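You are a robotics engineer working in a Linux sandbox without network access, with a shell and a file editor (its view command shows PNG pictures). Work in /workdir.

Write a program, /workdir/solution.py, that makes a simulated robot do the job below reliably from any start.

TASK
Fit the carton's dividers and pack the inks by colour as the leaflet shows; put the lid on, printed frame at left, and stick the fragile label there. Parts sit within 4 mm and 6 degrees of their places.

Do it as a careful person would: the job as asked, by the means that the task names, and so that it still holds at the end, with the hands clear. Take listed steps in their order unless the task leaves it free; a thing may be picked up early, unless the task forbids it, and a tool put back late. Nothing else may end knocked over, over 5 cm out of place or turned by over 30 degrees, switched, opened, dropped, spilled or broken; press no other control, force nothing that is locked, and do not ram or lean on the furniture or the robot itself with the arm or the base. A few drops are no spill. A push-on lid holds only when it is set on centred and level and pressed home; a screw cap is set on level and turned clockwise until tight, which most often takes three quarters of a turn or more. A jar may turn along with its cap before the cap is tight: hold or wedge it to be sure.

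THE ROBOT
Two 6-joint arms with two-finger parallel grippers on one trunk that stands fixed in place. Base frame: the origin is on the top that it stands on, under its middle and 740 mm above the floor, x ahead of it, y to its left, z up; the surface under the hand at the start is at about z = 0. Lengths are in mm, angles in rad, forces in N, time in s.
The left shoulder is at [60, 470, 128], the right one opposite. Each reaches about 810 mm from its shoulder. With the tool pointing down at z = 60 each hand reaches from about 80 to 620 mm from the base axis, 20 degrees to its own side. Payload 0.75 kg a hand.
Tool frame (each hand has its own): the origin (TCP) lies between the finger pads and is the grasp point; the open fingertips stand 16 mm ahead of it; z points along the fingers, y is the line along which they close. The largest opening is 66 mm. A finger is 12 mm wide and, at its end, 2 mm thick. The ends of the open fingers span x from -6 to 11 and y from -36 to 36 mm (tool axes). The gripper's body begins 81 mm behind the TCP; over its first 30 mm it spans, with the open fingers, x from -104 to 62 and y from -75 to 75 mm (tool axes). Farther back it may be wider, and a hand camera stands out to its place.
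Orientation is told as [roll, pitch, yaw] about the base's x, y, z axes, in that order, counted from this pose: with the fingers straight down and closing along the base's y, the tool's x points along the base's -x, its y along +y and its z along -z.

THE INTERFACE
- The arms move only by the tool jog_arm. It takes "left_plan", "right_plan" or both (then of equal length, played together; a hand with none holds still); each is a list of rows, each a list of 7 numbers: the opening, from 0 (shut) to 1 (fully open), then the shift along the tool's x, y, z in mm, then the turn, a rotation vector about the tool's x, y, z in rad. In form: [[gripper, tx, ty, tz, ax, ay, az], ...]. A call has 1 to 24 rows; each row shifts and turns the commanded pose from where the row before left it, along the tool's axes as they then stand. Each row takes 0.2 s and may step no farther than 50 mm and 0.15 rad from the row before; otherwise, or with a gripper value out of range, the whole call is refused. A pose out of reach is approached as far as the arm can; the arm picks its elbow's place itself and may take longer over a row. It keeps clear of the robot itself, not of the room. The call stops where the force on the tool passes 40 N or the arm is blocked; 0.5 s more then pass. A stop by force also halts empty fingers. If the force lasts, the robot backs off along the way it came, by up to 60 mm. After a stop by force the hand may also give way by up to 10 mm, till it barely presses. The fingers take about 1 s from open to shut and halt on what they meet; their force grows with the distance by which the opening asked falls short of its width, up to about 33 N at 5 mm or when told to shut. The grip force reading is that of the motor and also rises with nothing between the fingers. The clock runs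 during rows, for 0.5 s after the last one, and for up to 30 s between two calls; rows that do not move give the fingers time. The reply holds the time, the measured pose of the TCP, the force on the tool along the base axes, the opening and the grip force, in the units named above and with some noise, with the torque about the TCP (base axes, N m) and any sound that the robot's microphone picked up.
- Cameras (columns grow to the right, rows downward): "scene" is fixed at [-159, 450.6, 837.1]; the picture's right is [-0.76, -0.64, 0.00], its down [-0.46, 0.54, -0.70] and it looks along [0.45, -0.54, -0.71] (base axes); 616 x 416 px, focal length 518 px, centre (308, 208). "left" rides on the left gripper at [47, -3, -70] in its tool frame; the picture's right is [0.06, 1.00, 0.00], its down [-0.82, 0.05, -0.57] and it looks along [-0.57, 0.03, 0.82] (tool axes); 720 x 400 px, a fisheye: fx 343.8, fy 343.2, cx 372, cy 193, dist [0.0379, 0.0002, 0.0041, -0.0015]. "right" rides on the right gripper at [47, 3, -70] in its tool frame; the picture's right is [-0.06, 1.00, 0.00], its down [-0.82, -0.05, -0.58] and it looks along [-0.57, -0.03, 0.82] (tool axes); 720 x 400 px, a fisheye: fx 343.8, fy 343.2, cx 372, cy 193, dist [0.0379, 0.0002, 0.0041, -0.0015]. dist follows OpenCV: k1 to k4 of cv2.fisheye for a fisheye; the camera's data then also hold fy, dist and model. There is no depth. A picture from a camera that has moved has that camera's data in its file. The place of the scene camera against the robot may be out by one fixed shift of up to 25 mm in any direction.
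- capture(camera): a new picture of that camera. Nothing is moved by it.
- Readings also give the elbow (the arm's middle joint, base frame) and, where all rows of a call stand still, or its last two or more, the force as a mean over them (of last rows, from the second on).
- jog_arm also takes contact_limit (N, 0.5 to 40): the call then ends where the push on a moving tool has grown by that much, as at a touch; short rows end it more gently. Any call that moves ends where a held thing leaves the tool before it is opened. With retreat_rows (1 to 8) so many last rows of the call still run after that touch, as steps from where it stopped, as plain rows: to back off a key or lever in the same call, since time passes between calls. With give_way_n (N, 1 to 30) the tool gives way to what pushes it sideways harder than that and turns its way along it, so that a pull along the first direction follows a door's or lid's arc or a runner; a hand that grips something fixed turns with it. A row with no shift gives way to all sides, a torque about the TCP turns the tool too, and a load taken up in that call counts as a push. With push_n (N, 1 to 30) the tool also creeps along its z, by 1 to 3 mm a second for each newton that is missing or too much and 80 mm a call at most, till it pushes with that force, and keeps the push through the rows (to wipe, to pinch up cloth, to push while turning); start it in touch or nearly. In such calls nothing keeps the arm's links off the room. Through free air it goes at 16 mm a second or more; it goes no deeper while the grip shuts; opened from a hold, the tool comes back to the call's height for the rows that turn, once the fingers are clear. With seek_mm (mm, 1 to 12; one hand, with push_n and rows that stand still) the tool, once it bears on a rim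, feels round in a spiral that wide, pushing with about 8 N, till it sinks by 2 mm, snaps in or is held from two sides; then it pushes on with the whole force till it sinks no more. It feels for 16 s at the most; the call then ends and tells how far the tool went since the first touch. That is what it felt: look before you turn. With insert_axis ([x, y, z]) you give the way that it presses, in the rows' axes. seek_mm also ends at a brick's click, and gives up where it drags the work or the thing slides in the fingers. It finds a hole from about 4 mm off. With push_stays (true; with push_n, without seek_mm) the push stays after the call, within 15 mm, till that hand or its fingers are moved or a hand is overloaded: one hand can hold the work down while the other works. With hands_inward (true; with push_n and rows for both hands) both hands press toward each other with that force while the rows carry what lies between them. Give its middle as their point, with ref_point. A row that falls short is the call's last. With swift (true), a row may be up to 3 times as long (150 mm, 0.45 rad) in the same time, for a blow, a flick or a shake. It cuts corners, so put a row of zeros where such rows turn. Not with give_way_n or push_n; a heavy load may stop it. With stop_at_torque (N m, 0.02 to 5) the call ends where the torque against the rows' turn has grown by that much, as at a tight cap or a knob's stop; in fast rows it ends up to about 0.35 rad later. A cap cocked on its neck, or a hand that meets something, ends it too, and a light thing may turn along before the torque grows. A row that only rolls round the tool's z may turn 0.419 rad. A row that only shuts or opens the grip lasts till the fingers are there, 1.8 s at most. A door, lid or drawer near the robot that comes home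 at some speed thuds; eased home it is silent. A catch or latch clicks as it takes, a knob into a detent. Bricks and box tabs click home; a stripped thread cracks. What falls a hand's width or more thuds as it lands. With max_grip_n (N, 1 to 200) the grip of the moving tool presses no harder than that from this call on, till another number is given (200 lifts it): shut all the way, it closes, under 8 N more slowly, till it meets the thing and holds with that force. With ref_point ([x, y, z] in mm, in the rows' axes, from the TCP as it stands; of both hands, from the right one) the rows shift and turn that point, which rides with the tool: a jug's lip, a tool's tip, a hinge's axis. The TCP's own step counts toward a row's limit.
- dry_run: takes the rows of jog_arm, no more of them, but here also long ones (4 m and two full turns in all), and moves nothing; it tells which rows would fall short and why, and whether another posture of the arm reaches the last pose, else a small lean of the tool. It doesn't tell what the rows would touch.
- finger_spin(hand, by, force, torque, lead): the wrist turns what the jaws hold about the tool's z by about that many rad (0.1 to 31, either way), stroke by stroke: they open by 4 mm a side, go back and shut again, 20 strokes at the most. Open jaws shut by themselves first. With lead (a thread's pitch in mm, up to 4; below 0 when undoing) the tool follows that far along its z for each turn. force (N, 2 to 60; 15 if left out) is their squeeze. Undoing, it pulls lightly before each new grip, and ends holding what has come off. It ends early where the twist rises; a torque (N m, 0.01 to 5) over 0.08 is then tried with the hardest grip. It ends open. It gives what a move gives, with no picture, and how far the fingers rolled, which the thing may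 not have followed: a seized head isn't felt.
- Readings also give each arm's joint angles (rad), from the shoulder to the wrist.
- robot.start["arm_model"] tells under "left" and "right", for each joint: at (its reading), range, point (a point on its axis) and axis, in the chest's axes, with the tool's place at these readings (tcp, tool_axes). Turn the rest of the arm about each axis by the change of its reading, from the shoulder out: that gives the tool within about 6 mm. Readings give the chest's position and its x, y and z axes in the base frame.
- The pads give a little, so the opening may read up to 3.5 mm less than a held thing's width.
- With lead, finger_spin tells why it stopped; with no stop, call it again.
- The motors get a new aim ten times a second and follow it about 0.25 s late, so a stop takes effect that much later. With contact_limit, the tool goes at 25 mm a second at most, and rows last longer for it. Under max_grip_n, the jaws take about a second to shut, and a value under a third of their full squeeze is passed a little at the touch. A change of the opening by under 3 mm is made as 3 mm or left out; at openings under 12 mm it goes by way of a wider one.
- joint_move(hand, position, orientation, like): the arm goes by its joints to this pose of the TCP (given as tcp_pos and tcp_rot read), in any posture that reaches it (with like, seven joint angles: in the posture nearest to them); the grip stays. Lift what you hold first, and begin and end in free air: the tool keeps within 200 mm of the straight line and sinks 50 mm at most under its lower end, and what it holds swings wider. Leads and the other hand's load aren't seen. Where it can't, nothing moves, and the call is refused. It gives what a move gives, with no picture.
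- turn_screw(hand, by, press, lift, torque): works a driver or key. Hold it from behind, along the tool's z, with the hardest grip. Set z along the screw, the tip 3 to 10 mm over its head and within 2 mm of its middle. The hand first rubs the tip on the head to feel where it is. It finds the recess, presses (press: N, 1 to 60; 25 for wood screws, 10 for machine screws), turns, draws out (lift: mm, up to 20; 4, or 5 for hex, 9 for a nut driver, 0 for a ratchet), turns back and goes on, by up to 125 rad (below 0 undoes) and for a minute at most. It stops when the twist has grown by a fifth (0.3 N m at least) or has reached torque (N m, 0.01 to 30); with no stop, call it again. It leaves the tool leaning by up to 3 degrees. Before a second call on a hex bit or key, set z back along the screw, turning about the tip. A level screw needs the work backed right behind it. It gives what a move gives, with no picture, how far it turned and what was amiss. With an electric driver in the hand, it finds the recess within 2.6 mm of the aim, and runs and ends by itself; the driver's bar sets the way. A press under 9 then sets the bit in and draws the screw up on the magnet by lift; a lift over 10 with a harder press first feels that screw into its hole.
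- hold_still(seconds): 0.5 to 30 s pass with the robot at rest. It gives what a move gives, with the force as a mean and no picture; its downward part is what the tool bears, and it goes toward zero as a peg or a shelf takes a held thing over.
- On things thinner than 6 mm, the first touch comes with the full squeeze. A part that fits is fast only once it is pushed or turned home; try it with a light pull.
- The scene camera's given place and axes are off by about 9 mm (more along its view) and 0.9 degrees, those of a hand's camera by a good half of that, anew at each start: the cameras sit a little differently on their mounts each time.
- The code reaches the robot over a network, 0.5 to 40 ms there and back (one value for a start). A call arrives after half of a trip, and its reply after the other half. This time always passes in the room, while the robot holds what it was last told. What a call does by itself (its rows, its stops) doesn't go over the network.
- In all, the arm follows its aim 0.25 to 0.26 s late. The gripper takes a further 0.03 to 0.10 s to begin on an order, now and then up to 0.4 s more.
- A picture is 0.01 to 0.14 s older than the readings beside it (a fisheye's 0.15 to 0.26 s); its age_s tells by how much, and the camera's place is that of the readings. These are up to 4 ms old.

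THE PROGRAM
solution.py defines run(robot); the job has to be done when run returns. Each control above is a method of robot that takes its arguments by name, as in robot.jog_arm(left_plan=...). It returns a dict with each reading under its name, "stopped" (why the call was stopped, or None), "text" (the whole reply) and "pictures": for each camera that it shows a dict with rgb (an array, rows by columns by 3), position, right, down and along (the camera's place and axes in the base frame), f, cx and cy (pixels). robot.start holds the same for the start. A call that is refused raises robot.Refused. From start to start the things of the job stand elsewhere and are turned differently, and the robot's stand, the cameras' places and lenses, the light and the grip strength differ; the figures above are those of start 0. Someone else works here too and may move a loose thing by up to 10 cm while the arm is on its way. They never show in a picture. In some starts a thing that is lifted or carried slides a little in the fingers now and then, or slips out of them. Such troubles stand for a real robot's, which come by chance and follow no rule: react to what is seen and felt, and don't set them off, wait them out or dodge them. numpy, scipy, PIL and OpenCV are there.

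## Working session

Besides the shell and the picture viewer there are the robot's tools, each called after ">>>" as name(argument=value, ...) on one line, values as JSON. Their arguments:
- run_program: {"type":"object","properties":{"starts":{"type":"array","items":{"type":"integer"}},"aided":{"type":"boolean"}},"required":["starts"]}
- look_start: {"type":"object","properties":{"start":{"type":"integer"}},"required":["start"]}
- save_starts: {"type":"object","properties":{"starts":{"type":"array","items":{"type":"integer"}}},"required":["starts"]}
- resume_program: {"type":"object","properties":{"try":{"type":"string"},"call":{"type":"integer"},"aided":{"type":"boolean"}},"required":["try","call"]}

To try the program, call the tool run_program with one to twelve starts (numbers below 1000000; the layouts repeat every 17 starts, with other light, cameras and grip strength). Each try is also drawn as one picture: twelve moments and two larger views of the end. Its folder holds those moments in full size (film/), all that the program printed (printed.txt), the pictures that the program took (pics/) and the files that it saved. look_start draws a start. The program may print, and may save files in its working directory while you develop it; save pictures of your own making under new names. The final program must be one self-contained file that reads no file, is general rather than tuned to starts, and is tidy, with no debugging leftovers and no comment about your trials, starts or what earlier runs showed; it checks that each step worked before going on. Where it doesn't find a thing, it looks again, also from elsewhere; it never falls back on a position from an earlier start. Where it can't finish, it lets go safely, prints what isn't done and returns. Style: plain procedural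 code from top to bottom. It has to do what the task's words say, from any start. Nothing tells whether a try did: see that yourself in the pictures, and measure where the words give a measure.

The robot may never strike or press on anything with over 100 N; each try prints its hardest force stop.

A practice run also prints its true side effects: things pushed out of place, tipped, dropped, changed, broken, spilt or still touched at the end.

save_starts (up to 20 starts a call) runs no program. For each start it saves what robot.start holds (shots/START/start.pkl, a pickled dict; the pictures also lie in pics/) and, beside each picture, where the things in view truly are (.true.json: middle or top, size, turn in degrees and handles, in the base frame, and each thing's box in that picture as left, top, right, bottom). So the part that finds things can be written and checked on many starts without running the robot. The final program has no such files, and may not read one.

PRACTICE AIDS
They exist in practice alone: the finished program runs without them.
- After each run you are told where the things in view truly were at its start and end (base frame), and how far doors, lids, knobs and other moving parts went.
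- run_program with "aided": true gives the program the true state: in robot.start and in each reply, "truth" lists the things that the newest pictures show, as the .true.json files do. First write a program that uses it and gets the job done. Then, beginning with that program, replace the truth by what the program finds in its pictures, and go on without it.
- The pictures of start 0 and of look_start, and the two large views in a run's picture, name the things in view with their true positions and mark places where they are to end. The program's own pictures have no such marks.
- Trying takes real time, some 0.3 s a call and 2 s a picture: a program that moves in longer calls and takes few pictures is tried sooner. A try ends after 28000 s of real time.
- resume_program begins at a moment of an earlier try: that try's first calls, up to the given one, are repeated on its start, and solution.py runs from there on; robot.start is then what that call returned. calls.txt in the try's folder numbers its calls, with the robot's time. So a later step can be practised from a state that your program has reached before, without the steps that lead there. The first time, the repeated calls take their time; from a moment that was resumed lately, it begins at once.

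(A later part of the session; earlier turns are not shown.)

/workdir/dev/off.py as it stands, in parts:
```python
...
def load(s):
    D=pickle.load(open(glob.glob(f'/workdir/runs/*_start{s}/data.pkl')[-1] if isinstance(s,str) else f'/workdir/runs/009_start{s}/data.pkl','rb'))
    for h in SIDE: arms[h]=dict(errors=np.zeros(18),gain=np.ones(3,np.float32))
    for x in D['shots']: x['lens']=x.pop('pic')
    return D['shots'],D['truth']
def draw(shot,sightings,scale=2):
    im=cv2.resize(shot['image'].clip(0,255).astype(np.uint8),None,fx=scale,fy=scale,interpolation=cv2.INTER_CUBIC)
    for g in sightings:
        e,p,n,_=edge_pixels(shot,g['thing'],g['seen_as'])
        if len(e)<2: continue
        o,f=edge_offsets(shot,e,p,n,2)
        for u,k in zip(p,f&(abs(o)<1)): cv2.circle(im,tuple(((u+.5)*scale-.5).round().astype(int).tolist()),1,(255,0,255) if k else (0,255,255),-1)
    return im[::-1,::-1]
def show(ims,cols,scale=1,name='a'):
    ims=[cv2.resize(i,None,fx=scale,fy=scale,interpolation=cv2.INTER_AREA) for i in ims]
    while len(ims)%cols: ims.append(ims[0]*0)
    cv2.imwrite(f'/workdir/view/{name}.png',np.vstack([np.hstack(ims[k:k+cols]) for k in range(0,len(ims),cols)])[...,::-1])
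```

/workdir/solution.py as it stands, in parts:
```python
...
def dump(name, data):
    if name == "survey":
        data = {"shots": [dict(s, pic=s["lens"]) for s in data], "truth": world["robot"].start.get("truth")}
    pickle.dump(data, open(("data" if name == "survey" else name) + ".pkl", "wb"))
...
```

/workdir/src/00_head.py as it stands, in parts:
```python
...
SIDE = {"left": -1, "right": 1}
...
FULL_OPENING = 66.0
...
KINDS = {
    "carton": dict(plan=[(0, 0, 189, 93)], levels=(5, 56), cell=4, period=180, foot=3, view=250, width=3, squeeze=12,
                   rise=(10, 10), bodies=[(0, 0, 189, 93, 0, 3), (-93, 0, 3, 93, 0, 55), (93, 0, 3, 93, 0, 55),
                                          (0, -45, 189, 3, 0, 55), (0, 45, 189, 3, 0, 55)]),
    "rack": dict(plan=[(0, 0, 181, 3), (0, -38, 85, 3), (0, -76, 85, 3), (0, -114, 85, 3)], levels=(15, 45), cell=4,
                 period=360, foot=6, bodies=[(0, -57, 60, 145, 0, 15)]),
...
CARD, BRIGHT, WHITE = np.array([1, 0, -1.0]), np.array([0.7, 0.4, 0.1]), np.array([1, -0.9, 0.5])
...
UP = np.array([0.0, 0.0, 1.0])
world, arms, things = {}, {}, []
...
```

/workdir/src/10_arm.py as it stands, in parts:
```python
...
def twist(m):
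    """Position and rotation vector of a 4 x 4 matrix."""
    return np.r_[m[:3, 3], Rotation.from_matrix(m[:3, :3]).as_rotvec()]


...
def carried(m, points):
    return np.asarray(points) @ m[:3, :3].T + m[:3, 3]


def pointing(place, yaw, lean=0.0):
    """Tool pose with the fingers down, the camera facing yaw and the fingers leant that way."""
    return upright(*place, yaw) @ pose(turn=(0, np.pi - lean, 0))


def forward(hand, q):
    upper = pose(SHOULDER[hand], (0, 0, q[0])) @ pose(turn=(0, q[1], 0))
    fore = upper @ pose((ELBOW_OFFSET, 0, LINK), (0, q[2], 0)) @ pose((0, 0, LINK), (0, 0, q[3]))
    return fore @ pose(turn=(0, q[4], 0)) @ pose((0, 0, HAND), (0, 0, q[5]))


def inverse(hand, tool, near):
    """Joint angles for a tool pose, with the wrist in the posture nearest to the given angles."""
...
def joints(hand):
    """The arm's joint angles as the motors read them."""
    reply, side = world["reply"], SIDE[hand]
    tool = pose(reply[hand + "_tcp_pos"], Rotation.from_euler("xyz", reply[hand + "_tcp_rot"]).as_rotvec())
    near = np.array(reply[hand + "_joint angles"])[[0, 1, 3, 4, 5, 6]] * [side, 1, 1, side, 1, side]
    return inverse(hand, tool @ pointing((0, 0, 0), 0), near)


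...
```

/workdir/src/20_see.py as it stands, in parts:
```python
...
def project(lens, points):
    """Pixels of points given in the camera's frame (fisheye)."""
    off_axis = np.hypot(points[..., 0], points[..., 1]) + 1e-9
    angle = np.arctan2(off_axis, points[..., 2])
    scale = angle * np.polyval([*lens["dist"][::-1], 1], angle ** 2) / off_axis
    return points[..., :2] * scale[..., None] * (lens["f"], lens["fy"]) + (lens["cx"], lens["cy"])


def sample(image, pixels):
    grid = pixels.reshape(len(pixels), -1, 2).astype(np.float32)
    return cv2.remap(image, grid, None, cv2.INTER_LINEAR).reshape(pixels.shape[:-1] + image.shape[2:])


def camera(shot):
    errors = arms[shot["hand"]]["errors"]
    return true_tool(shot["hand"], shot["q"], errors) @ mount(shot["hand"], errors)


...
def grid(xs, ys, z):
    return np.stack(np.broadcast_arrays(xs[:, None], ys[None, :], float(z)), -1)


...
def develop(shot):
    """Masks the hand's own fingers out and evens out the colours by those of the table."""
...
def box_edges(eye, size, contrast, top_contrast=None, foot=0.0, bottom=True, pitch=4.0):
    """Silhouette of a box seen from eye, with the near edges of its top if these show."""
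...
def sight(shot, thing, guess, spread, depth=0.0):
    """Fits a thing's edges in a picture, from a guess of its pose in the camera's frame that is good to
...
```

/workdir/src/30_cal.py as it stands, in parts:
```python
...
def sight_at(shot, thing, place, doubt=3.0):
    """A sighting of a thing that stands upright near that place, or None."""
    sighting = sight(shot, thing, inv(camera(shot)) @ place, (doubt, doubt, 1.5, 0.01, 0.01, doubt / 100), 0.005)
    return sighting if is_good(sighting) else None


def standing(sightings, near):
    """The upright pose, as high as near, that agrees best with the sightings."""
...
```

```bash
cd /workdir; for s in 2 3 6; do echo == $s; grep -v CHECK runs/011_start$s/log.txt | cut -c1-170; done; for s in 1 4; do echo == $s; grep -E "put|STOP|MOVED|over|lid" runs/011_start$s/log.txt | cut -c1-150; done
```

```text
== 2
   82 survey [[11], [9], [8], [6], [8, 5], [11, 9], [10, 5], [8, 7]] -2.0 -11.0
  106 take carton right 2.2 [ 0.5  0.5 -0.4] [1.4 0.3 0.8]
  112     over true-est [-1.2  5.5  0.5] yaw 1 tilt 2 | carton [-30.8 154.3  16.5]
  118     done true-est [-1.5  4.6  0.5] yaw 1 tilt 0 | carton [-1.5  4.6  0.5]
  140 take long divider left 2.2 [-0.1  2.6 -0.2] [-1.1  0.3 -0.2]
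  153     over true-est [-1.3  4.4  0.1] yaw 1 tilt 11 | carton [-1.3  3.1  0.5]
  162       STOP left stopped in row 13 (left hand): the force on the tool changed by as much as was asked; the commanded pose now lies on the row's line, as far along as
  162     entered true-est [-0.1  3.7 -0. ] yaw 1 tilt 8 | carton [-0.3  1.1  1.5]
  162 put long divider True False False [-9.1 23.8 -8. ] [ 1.3  2.9 -1.8] [ 2.4 -5.5 38.2] [2.0, -6.8, 1.2] 2.2
== 3
   84 survey [[12], [9], [10], [7], [6, 3, 0, 0], [9, 5], [11, 9], [8, 9]] -3.9450093209743495 -10.0
  109 take carton right 0.0 [-0.1 -0.5 -0.4] [0.8 0.  2.9]
  114 MOVED carton [291.4 -58.3] [ 314.9 -107.2]
  124 take carton right 2.4 [0.2 0.7 0.8] [1.  0.8 2.3]
  128     over true-est [ 2.6 -2.   1. ] yaw -1 tilt 1 | carton [-44.1  90.2  17.5]
  135     done true-est [ 2.2 -2.2  0.5] yaw -1 tilt 0 | carton [ 2.2 -2.2  0.5]
  158 take long divider left 2.4 [0.5 1.  1.7] [0.9 0.6 1.5]
  167     over true-est [ 2.1 -4.8  0.8] yaw -1 tilt 12 | carton [ 2.5 -2.3  0.5]
  174     entered true-est [ 2.9 -5.8  0.3] yaw -0 tilt 3 | carton [ 2.5 -2.3  1.5]
  176       STOP left stopped in row 5 (left hand): the force on the tool changed by as much as was asked; the commanded pose now lies on the row's line, as far along as 
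  176 put long divider True True False [-0.5  1.4 -2.3] [ 1.7 -1.3  6.7] [ 1.6 -1.6 24.6] [-1.4, 3.0, -1.3] 2.4
== 6
   84 survey [[12], [7], [10], [4], [10, 6], [7, 5], [13, 9], [10, 9]] -2.9684986919164658 -8.0
  109 take carton right 2.2 [ 0.2 -0.2 -0.6] [ 0.5 -0.7  1.8]
  113     over true-est [7.1 0.7 2.2] yaw 0 tilt 1 | carton [-15.9 -36.5  18.5]
  119     done true-est [7.2 1.5 0.5] yaw 0 tilt 0 | carton [7.2 1.5 0.5]
  142 take long divider left 2.2 [-1.3 -1.   0.9] [-1.7  0.5  0.7]
  151     over true-est [7.3 0.1 0.4] yaw 0 tilt 11 | carton [7.3 2.9 0.5]
  157     entered true-est [ 6.8 -0.1  0.5] yaw 0 tilt 0 | carton [6.3 2.9 0.5]
  159 put long divider True True True [-0.2  0.6 -1.4] [0.6 1.4 1.5] [ 1.5 -1.3  0.8] [1.2, -2.8, 6.8] 2.2
  164     done true-est [7.7 0.7 1. ] yaw -0 tilt 0 | carton [6.7 1.7 0.5]
  175 take short divider left 2.0 [-0.4 -0.7  0.1] [-0.1 -0.7  0.9]
  190     over true-est [6.6 1.  1.4] yaw -0 tilt 12 | carton [6.7 1.7 0.5]
  196     entered true-est [6.5 1.  1.2] yaw 1 tilt 0 | carton [5.7 1.7 0.5]
  199 put short divider True True True [-0.9 -0.3 -2.6] [2.6 2.8 3.8] [ 0.4 -0.3 -0.2] [1.2, -5.5, 7.3] 2.0
  204     done true-est [8.  1.1 1. ] yaw 1 tilt 0 | carton [7.  1.1 0.5]
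  217 take short divider left 2.0 [-0.4  0.1  1. ] [-0.8  0.6  0.6]
  226     over true-est [6.  1.3 0.5] yaw 0 tilt 12 | carton [7.  1.1 0.5]
  229     entered true-est [ 5.9  1.3 -0.1] yaw 0 tilt 1 | carton [3.  1.1 0.5]
  232 put short divider True True True [ 0.2 -0.2 -1.2] [-0.5  3.1 -0.9] [-1.4 -0.3  1. ] [-0.6, 0.6, 8.5] 2.0
  240     done true-est [7.  1.7 1. ] yaw 1 tilt 0 | carton [7.  1.7 0.5]
  252 take short divider left 1.8 [-0.5  0.3 -0.4] [ 0.2 -0.5  1. ]
  262     over true-est [6.9 1.6 1.4] yaw 0 tilt 12 | carton [7.  1.7 0.5]
  268     entered true-est [7.3 1.5 1.5] yaw 0 tilt 1 | carton [ 7.   1.7 -0.5]
  271       STOP left stopped in row 6 (left hand): the force on the tool changed by as much as was asked; the commanded pose now lies on the row's line, as far along as 
  271 put short divider True True False [1.  1.4 0.3] [ 0.4 -1.   2.5] [-0.8 -3.8 21.4] [-1.0, 2.2, 0.2] 1.8
== 1
  123     over true-est [5.2 1.8 1.3] yaw -0 tilt 0 | carton [ -5.5 -10.7  14.5]
  149     over true-est [5.2 0.9 1.6] yaw 0 tilt 12 | carton [5.9 2.8 0.5]
  159 put long divider True True True [ 1.5 -0.7 -1.8] [-0.1  1.9  2.6] [ 1.6 -0.6  0.8] [1.0, -0.2, 4.3] 2.2
  190     over true-est [4.9 2.7 2. ] yaw 0 tilt 11 | carton [5.8 2.6 0.5]
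  200 put short divider True True True [-0.8 -0.9 -3.2] [1.  1.5 5. ] [ 0.4 -1.   2.2] [-0.4, -0.1, 1.9] 1.9
  225     over true-est [5.3 2.6 0.7] yaw -0 tilt 12 | carton [4.8 2.9 0.5]
  232 put short divider True True True [-0.1 -0.2 -1.6] [-0.2  0.4  2.2] [ 0.4 -1.3  0.4] [-0.1, -0.4, 5.1] 1.9
  254     over true-est [6.  3.2 1.8] yaw 1 tilt 12 | carton [4.7 2.2 0.5]
  264 put short divider True True True [-0.   1.6 -0.7] [ 1.3 -1.1  4.3] [ 1.  -3.1  2.1] [-0.1, -0.1, 2.4] 1.9
  294     over true-est [6.1 3.6 0.3] yaw 0 tilt 1 | carton [4.6 2.9 0.5]
  300 put yellow ink True True True [ 0.6 -0.2  1.7] [-1.   0.4 -0.5] [-0.5  0.1  0.8] [-1.0, 0.0, 9.8] 22.0
  318     over true-est [6.1 3.9 1.9] yaw 0 tilt 1 | carton [6.  2.7 0.5]
  323 put red ink True True True [0.1 1.  0.2] [ 0.6 -0.5 -0.7] [ 0.4  0.4 -1. ] [-0.2, 1.2, 5.4] 21.8
  342     over true-est [4.7 2.4 0.3] yaw 0 tilt 1 | carton [5.5 2.5 0.5]
  347 put blue ink True True True [-0.  -0.2 -0.1] [ 0.5 -1.4 -1.9] [-0.2 -0.8  0.4] [-1.2, -1.5, 5.7] 21.8
  374     over true-est [5.1 2.9 1.3] yaw 0 tilt 1 | carton [ 5.6  3.3 -0.5]
  383 put green ink True True True [ 0.3 -3.9 -0.1] [2.  3.  6.5] [2.4 2.5 3.4] [0.8, 0.1, 1.2] 21.9
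  402     over true-est [4.8 2.1 1.6] yaw 0 tilt 1 | carton [ 5.4  2.9 -0.5]
  410 put blue ink True True True [-1.3  0.4 -1.2] [2.4 2.  4.9] [1.8 2.1 1.2] [0.2, 1.4, 0.9] 21.8
  437     over true-est [ 5.   3.9 -3.9] yaw 0 tilt 2 | carton [ 5.2  2.8 -0.5]
  445       STOP right stopped in row 7 (right hand): the force on the tool changed by as much as was asked; the commanded pose now lies on the row's 
  445 put green ink True True False [-0.  -0.7 -1.6] [-0.7  1.3  3.1] [-0.9  2.9  4.6] [0.2, 0.9, 0.2] 21.8
  476     over true-est [5.6 2.1 1.9] yaw 0 tilt 1 | carton [ 5.5  2.8 -0.5]
  485 put yellow ink True True True [2.3 0.1 0.7] [1.8 1.8 6.5] [1.1 0.9 3.7] [-0.4, 0.4, 1.1] 21.8
  517     over true-est [5.7 3.  0.4] yaw 0 tilt 1 | carton [ 5.3  2.6 -0.5]
  525       STOP right stopped in row 3 (right hand): the force on the tool changed by as much as was asked; the commanded pose now lies on the row's 
  525 put red ink True True False [-1.2 -2.8 -2.2] [0.9 3.1 7.6] [ 1.3  1.8 34.2] [-1.0, -1.8, -3.3] 22.0
== 4
  118     over true-est [ 3.   3.4 -1.4] yaw -1 tilt 1 | carton [ -9.4 -34.1  15.5]
  153     over true-est [ 2.7  1.8 -1.9] yaw -0 tilt 12 | carton [3.4 3.  0.5]
  163       STOP left stopped in row 7 (left hand): the force on the tool changed by as much as was asked; the commanded pose now lies on the row's li
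  163 put long divider True True False [ 0.8 -1.3  0.8] [ 1.5  1.1 -0.2] [ 2.4 -1.8  2.7] [1.7, -1.0, 0.6] 2.2
  192     over true-est [4.1 2.5 2.2] yaw 0 tilt 12 | carton [3.9 2.9 0.5]
  201 put short divider True True True [-0.4  1.7 -2.8] [1.8 2.2 3.9] [-0.  -1.1  2.3] [0.7, -1.2, 1.6] 2.0
  224     over true-est [3.4 2.7 1.5] yaw 0 tilt 12 | carton [3.4 2.4 0.5]
  233 put short divider True True True [ 1.2  0.1 -0.6] [ 0.1 -0.7  1.6] [-0.9 -4.3  3.8] [-1.4, 0.6, 7.6] 2.0
  263     over true-est [2.2 3.3 0.4] yaw -0 tilt 11 | carton [3.6 2.9 0.5]
  272 put short divider True True True [-0.1 -0.3 -1.8] [-0.2  1.9  2. ] [-0.1 -1.6  0.7] [0.2, -1.3, 1.4] 2.0
  311     over true-est [2.3 3.7 0.5] yaw 0 tilt 1 | carton [2.1 3.  0.5]
  317       STOP right stopped in row 7 (right hand): the force on the tool changed by as much as was asked; the commanded pose now lies on the row's 
  317 put yellow ink True True False [-0.6  0.1  0.2] [ 1.2 -1.4  0.2] [ 1.6 -1.1  0.5] [1.7, 1.8, 2.7] 21.8
  338     over true-est [ 1.7  2.8 -0.3] yaw 0 tilt 1 | carton [2.8 3.  0.5]
  345 put red ink True True True [ 1.1 -0.9 -0.8] [0.5 2.5 3.2] [1.  1.9 1.2] [0.6, 1.0, 5.8] 21.8
  365     over true-est [ 2.7  3.8 -3.9] yaw 0 tilt 1 | carton [3.8 3.2 0.5]
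  373       STOP right stopped in row 7 (right hand): the force on the tool changed by as much as was asked; the commanded pose now lies on the row's 
  373 put blue ink True True False [-0.6  1.8 -1.1] [1.3 0.3 2.8] [1.7 2.6 5.3] [-0.5, -1.1, -1.3] 21.8
  403     over true-est [ 3.2  2.5 -0.4] yaw 0 tilt 1 | carton [ 3.8  2.2 -0.5]
  410       STOP left stopped in row 7 (left hand): the force on the tool changed by as much as was asked; the commanded pose now lies on the row's li
  410 put green ink True True False [ 0.2 -0.4  0.1] [-1.1 -0.5  0.4] [-0.6 -0.8  0.8] [0.5, -1.8, 2.9] 21.8
  438     over true-est [3.7 3.8 1.5] yaw 0 tilt 1 | carton [ 3.4  3.1 -0.5]
  446 put blue ink True True True [ 2.2  1.5 -1.2] [ 1.  -0.1  3.2] [-0.5  0.6 -0. ] [-0.2, 0.7, 1.2] 21.8
  475     over true-est [4.6 2.  3.3] yaw 0 tilt 1 | carton [ 3.9  2.3 -0.5]
  483 put green ink True True True [ 0.1  1.  -3.5] [-0.3 -1.1  2.2] [-0.1 -1.9  2.9] [0.0, -0.6, 0.3] 21.8
  513     over true-est [2.8 3.4 1.3] yaw 0 tilt 2 | carton [ 3.1  3.  -0.5]
  521 put yellow ink True True True [ 1.7 -0.5 -0.8] [-0.   1.8  1. ] [0.5 0.6 3.7] [0.2, 0.6, 0.1] 21.8
  550     over true-est [2.6 3.2 0.7] yaw 0 tilt 1 | carton [ 3.1  3.4 -0.5]
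  558 put red ink True True True [ 0.4 -0.6 -0.2] [0.  1.6 4.3] [1.4 1.4 4. ] [0.9, 0.6, 0.4] 21.8
  588 take lid left 11.0 [ 0.1 -0.4  0.7] [ 0.7 -0.4  2. ]
  597     over true-est [3.6 2.8 1.4] yaw -0 tilt 2 | carton [ 3.6  2.2 -0.5]
  604 put lid True True True [-0.7 -0.6  1.5] [-0.2  1.4 -2.7] [ 0.1 -0.7 -1.9] [1.8, -4.6, 4.3] 11.0
```

```bash
cd /workdir
cat src/00_head.py src/10_arm.py > solution.py; cat >> solution.py <<'E'
import pickle, signal
def log(*a): pass
def run(robot):
    signal.alarm(1500)
    world.update(robot=robot, reply=robot.start)
    for hand in SIDE:
        arms[hand] = {"errors": np.zeros(18), "way": np.zeros(6), "opening": FULL_OPENING}
        arms[hand]["aim"] = joints(hand)
    rec=[]; cmd={h:forward(h,joints(h)) for h in SIDE}
    def go(qs,tag,**o):
        rows={h:[] for h in SIDE}
        for h in SIDE:
            for q in qs[h]:
                T=forward(h,q); rows[h].append([1.0,*twist(inv(cmd[h])@T).tolist()]); cmd[h]=T
        world["reply"]=robot.jog_arm(left_plan=rows["left"],right_plan=rows["right"],**o)
        rec.append((tag,{h:(qs[h][-1].copy(),joints(h),world["reply"][h+"_wrist_force"]) for h in SIDE},world["reply"]["stopped"],world["reply"]["clock"]))
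    q0={h:joints(h) for h in SIDE}
    q1={"left":inverse("left",pointing((330,100,170),-1.57),np.zeros(6)),"right":inverse("right",pointing((200,-160,170),1.0),np.zeros(6))}
    go({h:list(np.linspace(q0[h],q1[h],24)) for h in SIDE},"go")
    sg=np.array([1,1,-1,1,1,1.])
    def ramp(a,b,n,tag,still=0,**o):
        go({h:[q1[h]+sg*x/1000 for x in list(np.linspace(a,b,n+1)[1:])+[b]*still] for h in SIDE},tag,**o)
    x=0
    for d,n in ((4,7),(-4,14),(4,10)):
        for _ in range(n): ramp(x,x+d,1,"step"); x+=d
    for tag,n,still,o in (("fast",1,0,{}),("fast1",1,1,{}),("fast5",1,5,{}),("mid",4,0,{}),("mid1",4,1,{}),("slow",12,0,{}),("slow1",12,1,{}),("cl",4,0,dict(contact_limit=25)),("cl1",4,1,dict(contact_limit=25))):
        for b in (-20,20):
            ramp(x,b,n,tag,still,**o); x=b
    ramp(x,x,1,"wait",10)
    pickle.dump(rec,open("rec.pkl","wb"))
E
grep -h STOP runs/011_start3/log.txt | head -1; P=runs/011_start4; python3 - <<'E'
import pickle,glob,cv2,numpy as np
ims=[]
for k in (1,3,7,9,17,25):
    d=pickle.load(open(f'/workdir/runs/011_start4/watch{k:02d}.pkl','rb'));ims.append(np.asarray(d['shot']['lens']['rgb'])[::-1,::-1,::-1])
cv2.imwrite('/workdir/view/a.png',np.vstack([np.hstack(ims[k:k+2]) for k in (0,2,4)]))
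E
```

```text
  176       STOP left stopped in row 5 (left hand): the force on the tool changed by as much as was asked; the commanded pose now lies on the row's line, as far along as th
```

>>> run_program(starts=[1,2,4])

```text
start 1: the program ran to its end; ended at 63 s after 51 calls; force stops 0; side effects: none; picture: runs/012_start1/film.png
truly, at the start (base frame, mm): shallow carton middle [291.0, -7.0, 31.0], turned 85.0 degrees; long divider middle [372.0, 235.0, 29.0], turned -90.0 degrees; short divider middle [334.0, 235.0, 29.0], turned -90.0 degrees; short divider middle [296.0, 235.0, 29.0], turned -90.0 degrees; short divider middle [258.0, 235.0, 29.0], turned -90.0 degrees; red ink bottle middle [402.0, -421.0, 39.0], turned -113.0 degrees; yellow ink bottle middle [274.0, -386.0, 39.0], turned 161.0 degrees; green ink bottle middle [151.0, -188.0, 39.0], turned 105.0 degrees; blue ink bottle middle [214.0, -279.0, 39.0], turned 89.0 degrees; green ink bottle middle [152.0, -29.0, 39.0], turned 0.0 degrees; blue ink bottle middle [185.0, -106.0, 39.0], turned 136.0 degrees; red ink bottle middle [280.0, -236.0, 39.0], turned 72.0 degrees; yellow ink bottle middle [485.0, -241.0, 39.0], turned 177.0 degrees; carton lid middle [515.0, 334.0, 38.0], turned 109.0 degrees; fragile label middle [434.0, 69.0, 75.0], turned -110.0 degrees; label feeder middle [477.0, 54.0, 38.0], turned -110.0 degrees
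truly, at the end (base frame, mm): shallow carton middle [291.0, -7.0, 31.0], turned 85.0 degrees; long divider middle [372.0, 235.0, 29.0], turned -90.0 degrees; short divider middle [334.0, 235.0, 29.0], turned -90.0 degrees; short divider middle [296.0, 235.0, 29.0], turned -90.0 degrees; short divider middle [258.0, 235.0, 29.0], turned -90.0 degrees; red ink bottle middle [402.0, -421.0, 39.0], turned -113.0 degrees; yellow ink bottle middle [274.0, -386.0, 39.0], turned 161.0 degrees; green ink bottle middle [151.0, -188.0, 39.0], turned 105.0 degrees; blue ink bottle middle [214.0, -279.0, 39.0], turned 89.0 degrees; green ink bottle middle [152.0, -29.0, 39.0], turned 0.0 degrees; blue ink bottle middle [185.0, -106.0, 39.0], turned 136.0 degrees; red ink bottle middle [280.0, -236.0, 39.0], turned 72.0 degrees; yellow ink bottle middle [485.0, -241.0, 39.0], turned 177.0 degrees; carton lid middle [515.0, 334.0, 38.0], turned 109.0 degrees; fragile label middle [434.0, 69.0, 75.0], turned -110.0 degrees; label feeder middle [477.0, 54.0, 38.0], turned -110.0 degrees

start 2: the program ran to its end; ended at 63 s after 51 calls; force stops 0; side effects: none; picture: runs/012_start2/film.png
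truly, at the start (base frame, mm): shallow carton middle [307.0, -188.0, 31.0], turned -166.0 degrees; long divider middle [372.0, 135.0, 29.0], turned -90.0 degrees; short divider middle [334.0, 135.0, 29.0], turned -90.0 degrees; short divider middle [296.0, 135.0, 29.0], turned -90.0 degrees; short divider middle [258.0, 135.0, 29.0], turned -90.0 degrees; red ink bottle middle [287.0, -421.0, 39.0], turned -151.0 degrees; yellow ink bottle middle [245.0, -500.0, 39.0], turned -158.0 degrees; green ink bottle middle [358.0, -421.0, 39.0], turned -98.0 degrees; blue ink bottle middle [506.0, -436.0, 39.0], turned 61.0 degrees; green ink bottle middle [507.0, -238.0, 39.0], turned 24.0 degrees; blue ink bottle middle [324.0, -343.0, 39.0], turned 92.0 degrees; red ink bottle middle [129.0, -315.0, 39.0], turned -104.0 degrees; yellow ink bottle middle [148.0, -130.0, 39.0], turned 62.0 degrees; carton lid middle [586.0, 238.0, 38.0], turned -29.0 degrees; fragile label middle [448.0, -122.0, 75.0], turned -89.0 degrees; foam corner middle [415.0, 463.0, 15.0], turned -90.0 degrees
truly, at the end (base frame, mm): shallow carton middle [307.0, -188.0, 31.0], turned -166.0 degrees; long divider middle [372.0, 135.0, 29.0], turned -90.0 degrees; short divider middle [334.0, 135.0, 29.0], turned -90.0 degrees; short divider middle [296.0, 135.0, 29.0], turned -90.0 degrees; short divider middle [258.0, 135.0, 29.0], turned -90.0 degrees; red ink bottle middle [287.0, -421.0, 39.0], turned -151.0 degrees; yellow ink bottle middle [245.0, -500.0, 39.0], turned -158.0 degrees; green ink bottle middle [358.0, -421.0, 39.0], turned -98.0 degrees; blue ink bottle middle [506.0, -436.0, 39.0], turned 61.0 degrees; green ink bottle middle [507.0, -238.0, 39.0], turned 24.0 degrees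; blue ink bottle middle [324.0, -343.0, 39.0], turned 92.0 degrees; red ink bottle middle [129.0, -315.0, 39.0], turned -104.0 degrees; yellow ink bottle middle [148.0, -130.0, 39.0], turned 62.0 degrees; carton lid middle [586.0, 238.0, 38.0], turned -29.0 degrees; fragile label middle [448.0, -122.0, 75.0], turned -89.0 degrees; desk clock middle [295.0, 372.0, 38.0], turned -180.0 degrees

start 4: the program ran to its end; ended at 61 s after 51 calls; force stops 0; side effects: none; picture: runs/012_start4/film.png
truly, at the start (base frame, mm): shallow carton middle [284.0, 28.0, 31.0], turned -165.0 degrees; long divider middle [372.0, 285.0, 29.0], turned -90.0 degrees; short divider middle [334.0, 285.0, 29.0], turned -90.0 degrees; short divider middle [296.0, 285.0, 29.0], turned -90.0 degrees; short divider middle [258.0, 285.0, 29.0], turned -90.0 degrees; red ink bottle middle [388.0, -250.0, 39.0], turned -117.0 degrees; yellow ink bottle middle [287.0, -162.0, 39.0], turned 123.0 degrees; green ink bottle middle [119.0, -17.0, 39.0], turned -29.0 degrees; blue ink bottle middle [450.0, -134.0, 39.0], turned 81.0 degrees; green ink bottle middle [477.0, 132.0, 39.0], turned -70.0 degrees; blue ink bottle middle [171.0, -109.0, 39.0], turned -1.0 degrees; red ink bottle middle [207.0, -271.0, 39.0], turned -163.0 degrees; yellow ink bottle middle [300.0, -368.0, 39.0], turned -92.0 degrees; carton lid middle [467.0, 335.0, 38.0], turned -91.0 degrees; fragile label middle [430.0, 12.0, 75.0], turned -92.0 degrees; label feeder middle [476.0, 10.0, 38.0], turned -92.0 degrees
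truly, at the end (base frame, mm): shallow carton middle [284.0, 28.0, 31.0], turned -165.0 degrees; long divider middle [372.0, 285.0, 29.0], turned -90.0 degrees; short divider middle [334.0, 285.0, 29.0], turned -90.0 degrees; short divider middle [296.0, 285.0, 29.0], turned -90.0 degrees; short divider middle [258.0, 285.0, 29.0], turned -90.0 degrees; red ink bottle middle [388.0, -250.0, 39.0], turned -117.0 degrees; yellow ink bottle middle [287.0, -162.0, 39.0], turned 123.0 degrees; green ink bottle middle [119.0, -17.0, 39.0], turned -29.0 degrees; blue ink bottle middle [450.0, -134.0, 39.0], turned 81.0 degrees; green ink bottle middle [477.0, 132.0, 39.0], turned -70.0 degrees; blue ink bottle middle [171.0, -109.0, 39.0], turned -1.0 degrees; red ink bottle middle [207.0, -271.0, 39.0], turned -163.0 degrees; yellow ink bottle middle [300.0, -368.0, 39.0], turned -92.0 degrees; carton lid middle [467.0, 335.0, 38.0], turned -91.0 degrees; fragile label middle [430.0, 12.0, 75.0], turned -92.0 degrees; label feeder middle [476.0, 10.0, 38.0], turned -92.0 degrees
```

View /workdir/view/a.png

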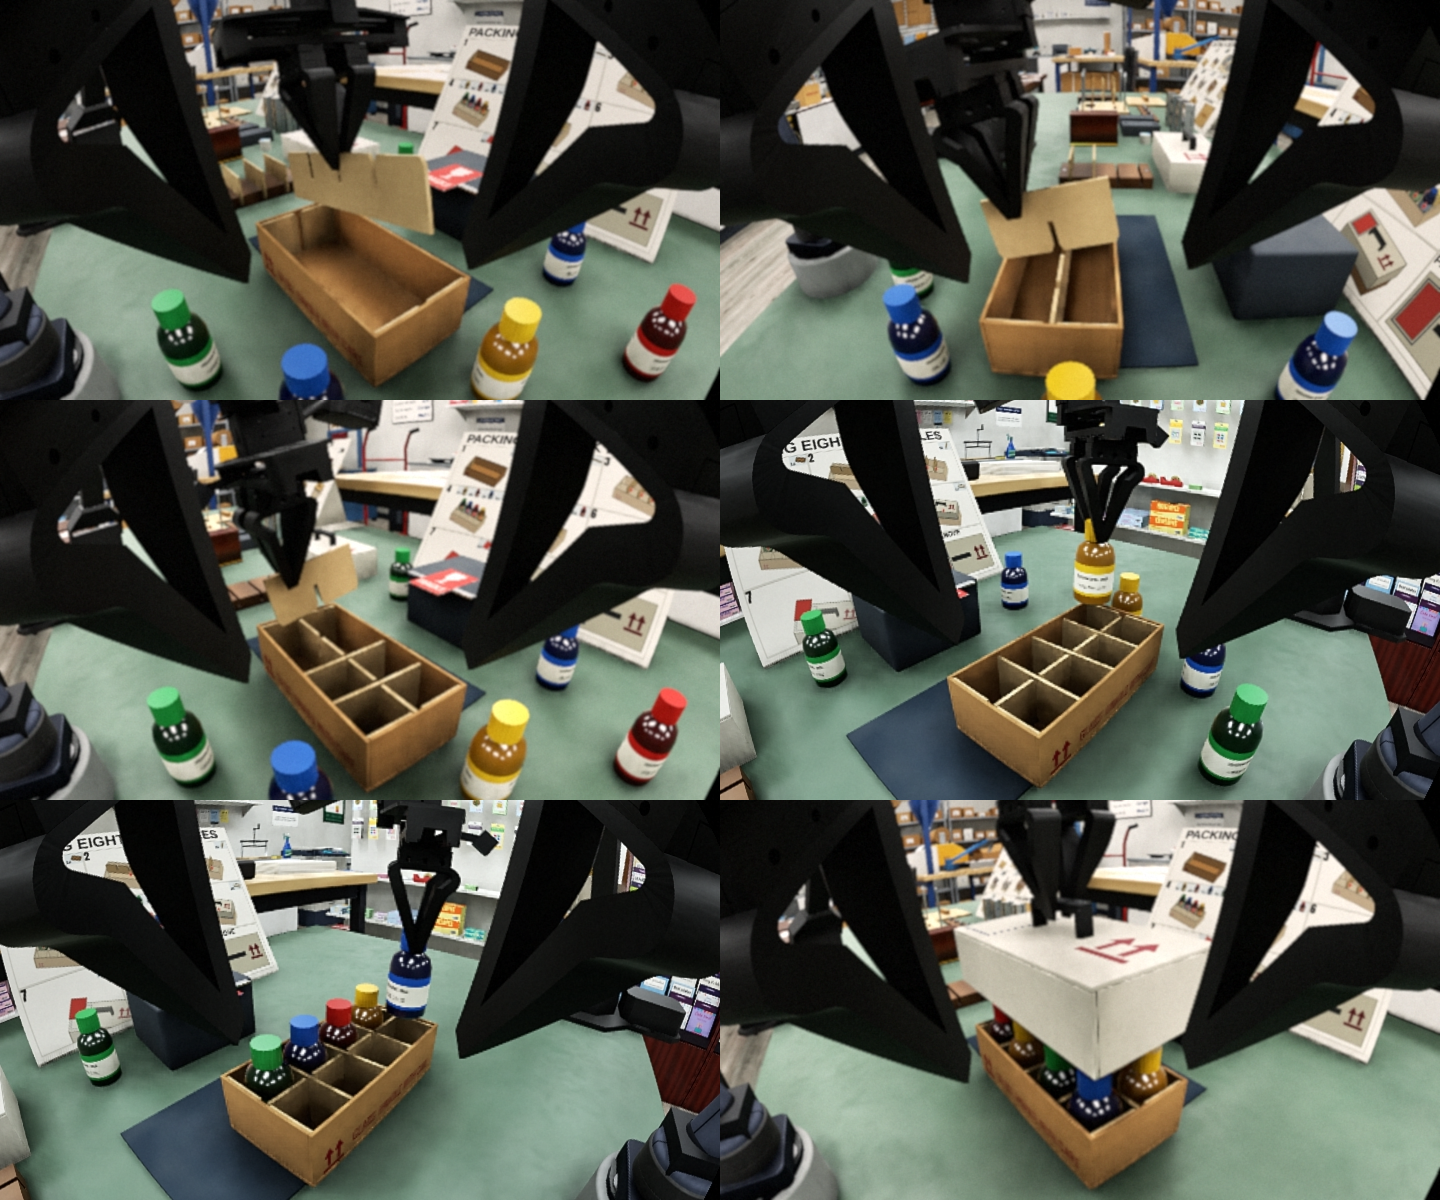

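```bash
cd /workdir; python3 - <<'E'
import pickle,numpy as np
np.set_printoptions(precision=1,suppress=True,linewidth=200,formatter={'float':lambda x:'%5.1f'%x})
sg=np.array([1,1,-1,1,1,1.])
R={s:pickle.load(open(f'runs/012_start{s}/rec.pkl','rb')) for s in (1,2,4)}
for i,(tag,d,st,c) in enumerate(R[1]):
    if tag=='step' and i not in (5,7,8,9,10,11,12,13,14,17,19,21,22,23,24,25,26,27,29,31): continue
    print('%2d %-5s'%(i,tag),*[sg*(r[i][1][h][0]-r[i][1][h][1])*1000 for r,h in ((R[1],'left'),(R[2],'left'),(R[4],'left'),(R[1],'right'))],'%.1f'%c,st or '')
E
```

```text
 0 go    [  5.0  -9.7   0.9   1.2   3.6   7.9] [  0.0   0.1  10.3 -11.4   1.1  13.8] [ -5.8   8.4  -4.5  -2.9   0.3   7.4] [  1.3 -10.9  -7.9  12.3  -3.9 -11.2] 5.4 
 5 step  [  1.2  12.6  18.2   5.7  10.0   2.1] [  9.6  -0.2   6.3 -15.2  -2.1   7.4] [  5.3   5.4   6.9   0.3  -1.2   3.3] [  1.3   7.2  13.8  14.0   4.3  -2.6] 9.1 
 7 step  [  2.6  11.8   9.5   6.7   2.9   2.7] [ 10.7   1.6  10.8 -13.5   0.8   8.8] [  5.7   5.1   6.6   2.9  -1.7   5.0] [ -2.0   2.1  10.8  18.1   0.8  -7.1] 10.6 
 8 step  [ -0.9   8.5   6.6   1.1   0.5  -0.7] [  5.7  -4.4   0.9 -15.9  -8.3   5.6] [  1.3   0.6   1.9  -1.1  -5.9   0.6] [ -5.4  -1.9   6.1  12.6  -6.6 -10.4] 11.3 
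 9 step  [ -4.3   4.4   2.0   0.2  -5.0  -2.3] [  1.6  -8.1  -2.8 -16.8  -8.3   1.4] [ -2.7  -3.4  -2.5  -4.5  -9.4  -3.4] [ -9.9  -4.5   3.0  13.5  -6.9 -15.7] 12.0 
10 step  [ -8.4  -0.8  -2.3   2.9   0.6  -6.6] [ -2.5 -12.3  -7.1 -17.3 -12.7  -3.9] [ -6.4  -8.0  -7.7  -1.8  -0.3  -7.4] [-13.9  -8.4  -1.3  12.4  -6.8 -20.2] 12.8 
11 step  [ -5.9  -4.7  -5.6  -1.1  -2.8  -4.1] [ -4.7 -16.9 -10.0 -16.6  -7.2  -6.2] [ -4.7  -9.7  -6.5  -5.7  -1.5  -5.7] [-14.8 -12.4  -5.8  11.7  -5.7 -19.7] 13.5 
12 step  [ -7.2  -9.1  -3.5   1.2   1.2  -5.8] [ -2.8 -21.0 -14.5 -20.5 -11.7  -5.2] [ -7.8 -13.9 -10.9  -1.1  -6.0  -9.2] [-15.0 -12.8  -5.9  10.2  -1.8 -20.4] 14.2 
13 step  [ -4.4 -13.2  -6.7  -2.3  -4.7  -3.0] [ -2.6 -24.2  -7.7 -18.5  -6.4  -5.1] [ -3.7 -19.0 -11.6  -6.2  -2.3  -6.0] [-14.3 -10.5  -4.0   9.6   0.5 -10.4] 15.0 
14 step  [ -6.4 -10.2   1.1   1.9   3.7  -5.5] [ -2.7 -26.2  -7.6 -16.7  -4.0  -5.5] [ -5.5 -17.9  -9.4  -3.5  -1.4  -6.3] [ -9.4 -11.1  -5.0   6.0  -1.9  -6.6] 15.7 
17 step  [ -3.7 -13.2  -3.1  -5.0  -0.8  -2.3] [  0.0 -26.6  -9.3 -20.1  -6.1   4.6] [ -5.8 -17.2  -7.9  -3.4  -2.8  -8.5] [-10.3  -9.7  -4.8   8.7   0.1 -10.7] 17.9 
19 step  [ -2.0 -14.8  -4.6  -5.6  -1.5  -0.2] [ -2.8 -24.8  -7.3 -20.6  -6.9   1.2] [ -4.5 -19.1 -10.6  -5.7  -6.8  -6.7] [-11.3 -12.3  -7.8   8.3  -5.1 -10.4] 19.4 
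21 step  [ -3.8  -9.0   3.3  -3.4   7.5  -4.1] [  0.0 -25.5  -5.1 -22.7  -5.2   4.6] [ -6.1 -17.8 -10.8  -5.6  -4.9 -10.0] [-11.9 -11.3  -8.2  10.6  -5.5 -11.6] 20.9 
22 step  [  0.7  -3.6   9.3  -1.8   5.2   1.6] [  4.2 -21.3  -1.1 -18.7  -1.4   8.7] [ -2.2 -13.6  -4.9  -0.8   0.3  -6.2] [ -7.4  -6.3  -2.4  14.6  -0.6  -7.1] 21.6 
23 step  [  4.5   0.3  12.4   2.2   8.5   5.4] [  8.8 -17.3   1.5 -18.1  -7.3  12.6] [  1.7  -9.3  -0.5  -1.7  -0.8  -2.9] [ -4.4  -2.3   2.8  13.2   2.1  -4.9] 22.4 
24 step  [  4.2   5.1  13.2   3.0   7.0   3.6] [  8.7 -14.3   2.3 -14.1  -5.5  12.6] [  4.9  -4.8   4.5  -0.5   3.2   0.6] [ -0.8   1.5   6.6  17.2   6.1  -1.3] 23.1 
25 step  [  5.1   8.2  15.2   3.1   7.7   4.9] [  8.1  -9.1  -1.9 -12.1  -8.4  12.1] [  5.9   0.1   9.5  -1.0   4.3   3.0] [ -1.8   6.3  11.7  15.3   3.9  -2.7] 23.9 
26 step  [  4.5  11.4  10.6   1.7   1.4   4.8] [  5.9  -5.6   1.0  -8.1  -5.0   8.9] [  7.8   4.0  12.6  -2.3   5.2   5.4] [ -3.3  10.0  14.7  19.3   7.0  -4.2] 24.6 
27 step  [  3.4  12.0  11.7   4.6   4.3   3.8] [  5.6  -3.1   3.4  -7.6  -6.0   9.9] [  5.4   7.3  13.6   1.7   6.8   3.0] [ -0.2   6.4  13.2  12.2   0.5  -1.5] 25.5 
29 step  [  1.7  13.8  14.4   6.8   4.9   0.6] [ 10.1  -4.4   2.7 -15.7  -4.4  15.3] [  6.5  10.3  12.6   1.1   2.3   4.7] [ -0.1   6.6  14.9  17.1   3.3  -2.7] 27.0 
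31 step  [  1.8  11.7  12.2   6.6   5.3  -0.8] [  7.2  -4.5   5.0 -12.8  -3.7   9.6] [  2.5   8.6  10.9   5.2   1.9   1.0] [  0.8   6.5  15.0  13.3   3.0  -1.4] 28.5 
32 fast  [ -2.0  -8.3   2.3  -3.8   4.9  -5.4] [ -2.5 -28.4  -8.8 -19.8  -5.4  -3.5] [ -3.0 -16.5  -6.1  -4.2  -1.2  -7.3] [-14.0 -11.0  -5.9  11.6  -3.0 -13.9] 29.2 
33 fast  [  0.3   9.9  10.4   2.1   5.2   2.3] [  5.0  -1.6   9.8 -14.0   4.2  10.9] [ -0.1   4.3   7.6   3.5  -1.9   1.9] [ -0.9   7.2  12.9  13.2  -1.6   0.3] 30.1 
34 fast1 [ -3.7  -8.5   1.7  -2.1   3.3  -4.3] [ -0.7 -32.0 -15.6 -16.5 -11.0   0.0] [ -3.6 -19.3 -11.8  -1.7  -5.8  -7.1] [-12.0 -11.2  -5.4  12.8  -1.4 -12.2] 31.0 
35 fast1 [ -0.4  15.2  17.1   2.9  11.0   3.6] [  5.6  -2.3   9.3 -11.0   3.5  10.4] [  0.7   6.8  10.7   1.5   2.8   2.8] [ -0.6  10.1  16.5  14.4   6.0   0.5] 31.9 
36 fast5 [ -1.0 -12.1  -2.3   2.3   2.3  -1.9] [  4.4 -24.3  -6.9 -13.6  -2.1   2.9] [ -2.9 -18.5  -9.7  -4.5  -4.9  -5.1] [-13.8  -5.8  -1.3  11.4   1.4 -17.8] 33.7 
37 fast5 [ -2.3  11.0   8.7   5.7   2.1   3.5] [  4.5  -8.1  -2.2 -12.1  -5.1   5.2] [  0.5   3.7   6.0  -0.3  -1.3   2.6] [ -3.5   7.7   9.9  17.6  -2.7  -6.0] 35.4 
38 mid   [ -2.8 -13.3  -4.3  -6.7  -0.7   1.1] [  0.0 -29.3 -11.8 -20.4  -8.4   1.1] [ -3.0 -18.8  -9.1  -9.0  -3.3  -0.9] [-12.0  -9.1  -3.7   8.1   1.9  -9.3] 36.9 
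39 mid   [  3.1  11.8  11.6   3.4   6.0   5.0] [  8.0   2.7  11.4 -12.4   0.4   8.8] [  4.8   5.6   9.5  -0.1   3.9   5.0] [ -1.3   7.9  16.3  16.2   6.7  -4.5] 38.3 
40 mid1  [ -4.3  -9.1   0.5  -3.0   3.3  -2.7] [ -1.0 -26.6 -10.8 -19.5  -6.9  -2.0] [ -6.3 -17.3  -7.7  -3.8   0.2  -6.7] [-12.8  -6.4   0.9  11.3   4.3 -10.9] 39.9 
41 mid1  [  2.4  14.6  15.9   3.3   7.6   2.4] [  6.6  -4.7   0.7 -11.4  -4.9   7.2] [  3.3   6.6   9.0   3.1   0.1   3.3] [  1.7   8.2  16.0  14.1   5.4   0.9] 41.4 
42 slow  [ -4.4 -14.9  -4.1  -5.0  -0.1  -2.6] [ -1.2 -27.2 -13.0 -21.1  -7.4   1.9] [ -4.8 -20.4 -11.5  -4.5  -4.8  -3.0] [-12.4 -10.0  -4.7  11.1   0.3 -14.4] 44.4 
43 slow  [  5.0  11.9  12.4   2.1   5.2   3.0] [  8.1  -3.9   4.0 -14.2  -2.8   8.9] [  5.3   4.2   3.4   1.3  -5.6   3.3] [  3.5   8.1  13.6  10.8   1.6   3.2] 47.3 
44 slow1 [ -4.8 -11.7  -1.5  -2.1   3.3  -4.4] [ -0.4 -26.7 -11.9 -19.5  -8.0   2.6] [ -4.5 -22.3 -15.0  -3.7  -7.1  -4.8] [-10.4 -10.9  -4.4   6.6  -1.0 -12.3] 50.4 
45 slow1 [  2.9  12.5  11.0   4.1   4.2   2.7] [  9.8  -6.8  -6.2 -15.3 -11.7  10.4] [  4.8   2.8   3.6   2.9  -5.2   2.7] [ -1.2   5.1  11.7  15.5   1.0  -2.3] 53.6 
46 cl    [ -4.8 -12.8  -5.9  -4.1  -1.0  -3.1] [ -2.0 -30.6 -16.2 -18.8 -12.6  -1.1] [ -6.8 -20.5 -13.3  -2.8  -4.2  -9.3] [ -9.7 -10.4  -4.2   8.9   0.5 -13.2] 55.2 
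47 cl    [  4.0  14.7  16.1   3.0  10.4   5.9] [  8.1  -3.2   3.3 -12.0  -4.6   8.8] [  3.6   7.9  10.4   2.7   2.9   2.6] [  1.7  10.1  17.9  12.9   4.6   1.1] 56.8 
48 cl1   [ -6.3 -12.4  -4.2   0.6   1.9  -3.1] [  0.1 -28.7 -11.4 -21.1  -4.3   1.2] [ -3.9 -21.9 -15.2  -7.3  -7.5  -5.9] [ -8.5 -11.7  -6.1   6.5  -1.7 -11.4] 58.6 
49 cl1   [  3.7  14.0  14.4   0.2   9.0   5.8] [  7.6  -4.5   2.9 -13.0  -1.6   8.3] [  5.0   6.5   9.1   2.7   3.1   4.0] [  0.4   7.4  13.3  18.0   2.0   0.8] 60.5 
50 wait  [  3.4  13.1  12.6   0.2   8.1   5.4] [  7.8  -5.1   1.4 -14.6  -1.4   8.6] [  4.6   6.9   8.8   2.3   5.1   2.6] [ -0.6   6.6  11.4  18.1   1.8  -0.3] 63.2 
```

```bash
cd /workdir
cat > dev/w1.py <<'E'
exec(open('/workdir/dev/off.py').read())
def likeness(shot, points):
    inside=np.median(sample(shot["image"], points),0)
    image=-norm(shot["image"]-inside,axis=2,keepdims=True)*np.ones(3,np.float32)/1.2
    return dict(shot,image=image)
_out=outline
def outline(thing,eye):
    if thing.get('loose') and 'divider' in thing['kind']:
        e=box_edges(eye,(KINDS[thing['kind']]['plan'][0][2],3,46),BRIGHT,pitch=3.0)
        return e[(np.abs(e[:,0]-thing['loose'][0])>14)|(e[:,2]<20)]
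    return _out(thing,eye)
ims=[]
for f in sorted(glob.glob('/workdir/runs/011_*/watch*.pkl')):
    d=pickle.load(open(f,'rb'));plan=d['plan'];t=plan['thing']
    if d['tag']!='over' or t['kind']=='bottle': continue
    arms.update(d['arms']);things[:]=d['things'];shot=develop(d['shot']);c=things[1]
    cs=sight_at(shot,c,c['pose']) 
    raw=sight(shot,c,inv(camera(shot))@c['pose'],(3,3,1.5,.01,.01,.03),.005)
    co=standing([raw],c['pose'])
    eye=inv(camera(shot))@co@inv(c['pose']);est=d['tool']@plan['held'];guess=eye@est
    tt=dict(t,loose=plan['grip'][:3,3])
    sh=shot
    if 'divider' in t['kind']:
        sh=likeness(shot,project(shot['lens'],carried(guess,grid(np.linspace(-30,30,12),np.linspace(12,30,4),0)[...,[0,2,1]].reshape(-1,3))))
    s=sight(sh,tt,guess,(3,1,5,.01,.08,.01))
    new=inv(eye)@s['seen_as']
    T=d['truth'];name={'lid':'carton lid'}.get(t['kind'],t['name']);U=[u for u in T if u['name']==name];C=[u for u in T if u['name']=='shallow carton']
    o=''
    if U and C:
        u=min(U,key=lambda u:norm(u['centre']-est[:3,3]));h=UP*u['size'][2]/2;off=C[0]['centre']-carried(c['pose'],UP*27.5)
        o=(u['centre']-off-carried(est,h)).round(1),(u['centre']-off-carried(new,h)).round(1)
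    print(f[-18:-4],t['kind'][:5],'cfit %.2f %.2f'%(raw['fit'],raw['share']),(co-c['pose'])[:2,3].round(1),'fit %.2f'%s['fit'],np.degrees(twist(inv(est)@new)[3:]).round(1),*o)
    ims.append(draw(shot,[raw,s],1.5)[120:600,300:800])
show(ims[:12],4,0.9)
E
timeout 300 python3 dev/w1.py
```

```text
Traceback (most recent call last):
  File "/workdir/dev/w1.py", line 25, in <module>
    s=sight(sh,tt,guess,(3,1,5,.01,.08,.01))
  File "<string>", line 510, in sight
  File "<string>", line 481, in edge_pixels
  File "/workdir/dev/w1.py", line 8, in outline
    if thing.get('loose') and 'divider' in thing['kind']:
       ~~~~~~~~~^^^^^^^^^
ValueError: The truth value of an array with more than one element is ambiguous. Use a.any() or a.all()
```

```bash
cd /workdir; sed -i "s/if thing.get('loose') and/if 'loose' in thing and/" dev/w1.py; timeout 300 python3 dev/w1.py
```

```text
start1/watch01 long  cfit 0.91 1.00 [0.8 0.3] fit 0.90 [-0.1 -0.4  0. ] [-0.7 -1.9  1.1] [-1.2 -3.2  1.6]
start1/watch03 short cfit 0.68 1.00 [1.9 0.2] fit 0.74 [ 0.2 -0.3  0.1] [-0.9  0.1  1.5] [-0.6 -0.1 -0.1]
start1/watch05 short cfit 0.90 1.00 [0.2 0.7] fit 0.74 [-0.   0.4 -0. ] [ 0.4 -0.2  0.2] [-0.4 -0.1 -0.5]
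start1/watch07 short cfit 0.96 1.00 [0.2 0.5] fit 0.72 [-0.1 -0.7 -0. ] [1.3 1.  1.3] [-0.4  1.2 -1.3]
start2/watch01 long  cfit 0.79 0.98 [-0.  -1.1] fit 0.87 [-0.7 -1.4  0.8] [ 0.1  1.3 -0.4] [0.2 0.6 0.7]
start3/watch01 long  cfit 0.93 1.00 [0.7 0.5] fit 0.84 [-0.  -0.4 -0.2] [-0.4 -2.5  0.3] [-0.7 -2.2  0.7]
start4/watch01 long  cfit 0.89 1.00 [0.8 0.2] fit 0.88 [-0.   0.1 -0.1] [-0.7 -1.2 -2.4] [-0.7 -2.   0.9]
start4/watch03 short cfit 0.59 1.00 [ 0.9 -1.3] fit 0.84 [-0.1 -0.1  0. ] [ 0.2 -0.5  1.7] [ 0.1  0.2 -1.8]
start4/watch05 short cfit 0.91 1.00 [0.8 0.2] fit 0.63 [ 0.   0.9 -0.1] [-0.   0.2  1. ] [-0.6  0.3  0.7]
start4/watch07 short cfit 0.96 1.00 [ 1.  -0.2] fit 0.72 [ 0.   0.6 -0.2] [-1.4  0.5 -0.1] [0.4 0.5 0. ]
start4/watch25 lid cfit 0.67 1.00 [ 0.8 -0.2] fit 0.64 [ 0.7 -0.4  0.1] [0.  0.6 1.9] [ 0.   1.4 -1. ]
start6/watch01 long  cfit 0.86 0.96 [0.4 2.2] fit 0.90 [0.1 0.2 0. ] [-0.  -2.8 -0.1] [-0.6 -2.1  0. ]
start6/watch03 short cfit 0.66 1.00 [0.6 0.2] fit 0.83 [ 0.  -0.1  0.1] [-0.1 -0.8  0.9] [ 0.4 -0.2 -0.7]
start6/watch05 short cfit 0.91 0.95 [0.6 0.7] fit 0.79 [-0.2  0.  -0. ] [-1.   0.3  0. ] [-1.4  0.2 -0.6]
start6/watch07 short cfit 0.95 0.98 [0.6 1. ] fit 0.78 [ 0.1  0.8 -0.1] [-0.1 -0.1  0.9] [-0.8  0.1 -0.7]
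```

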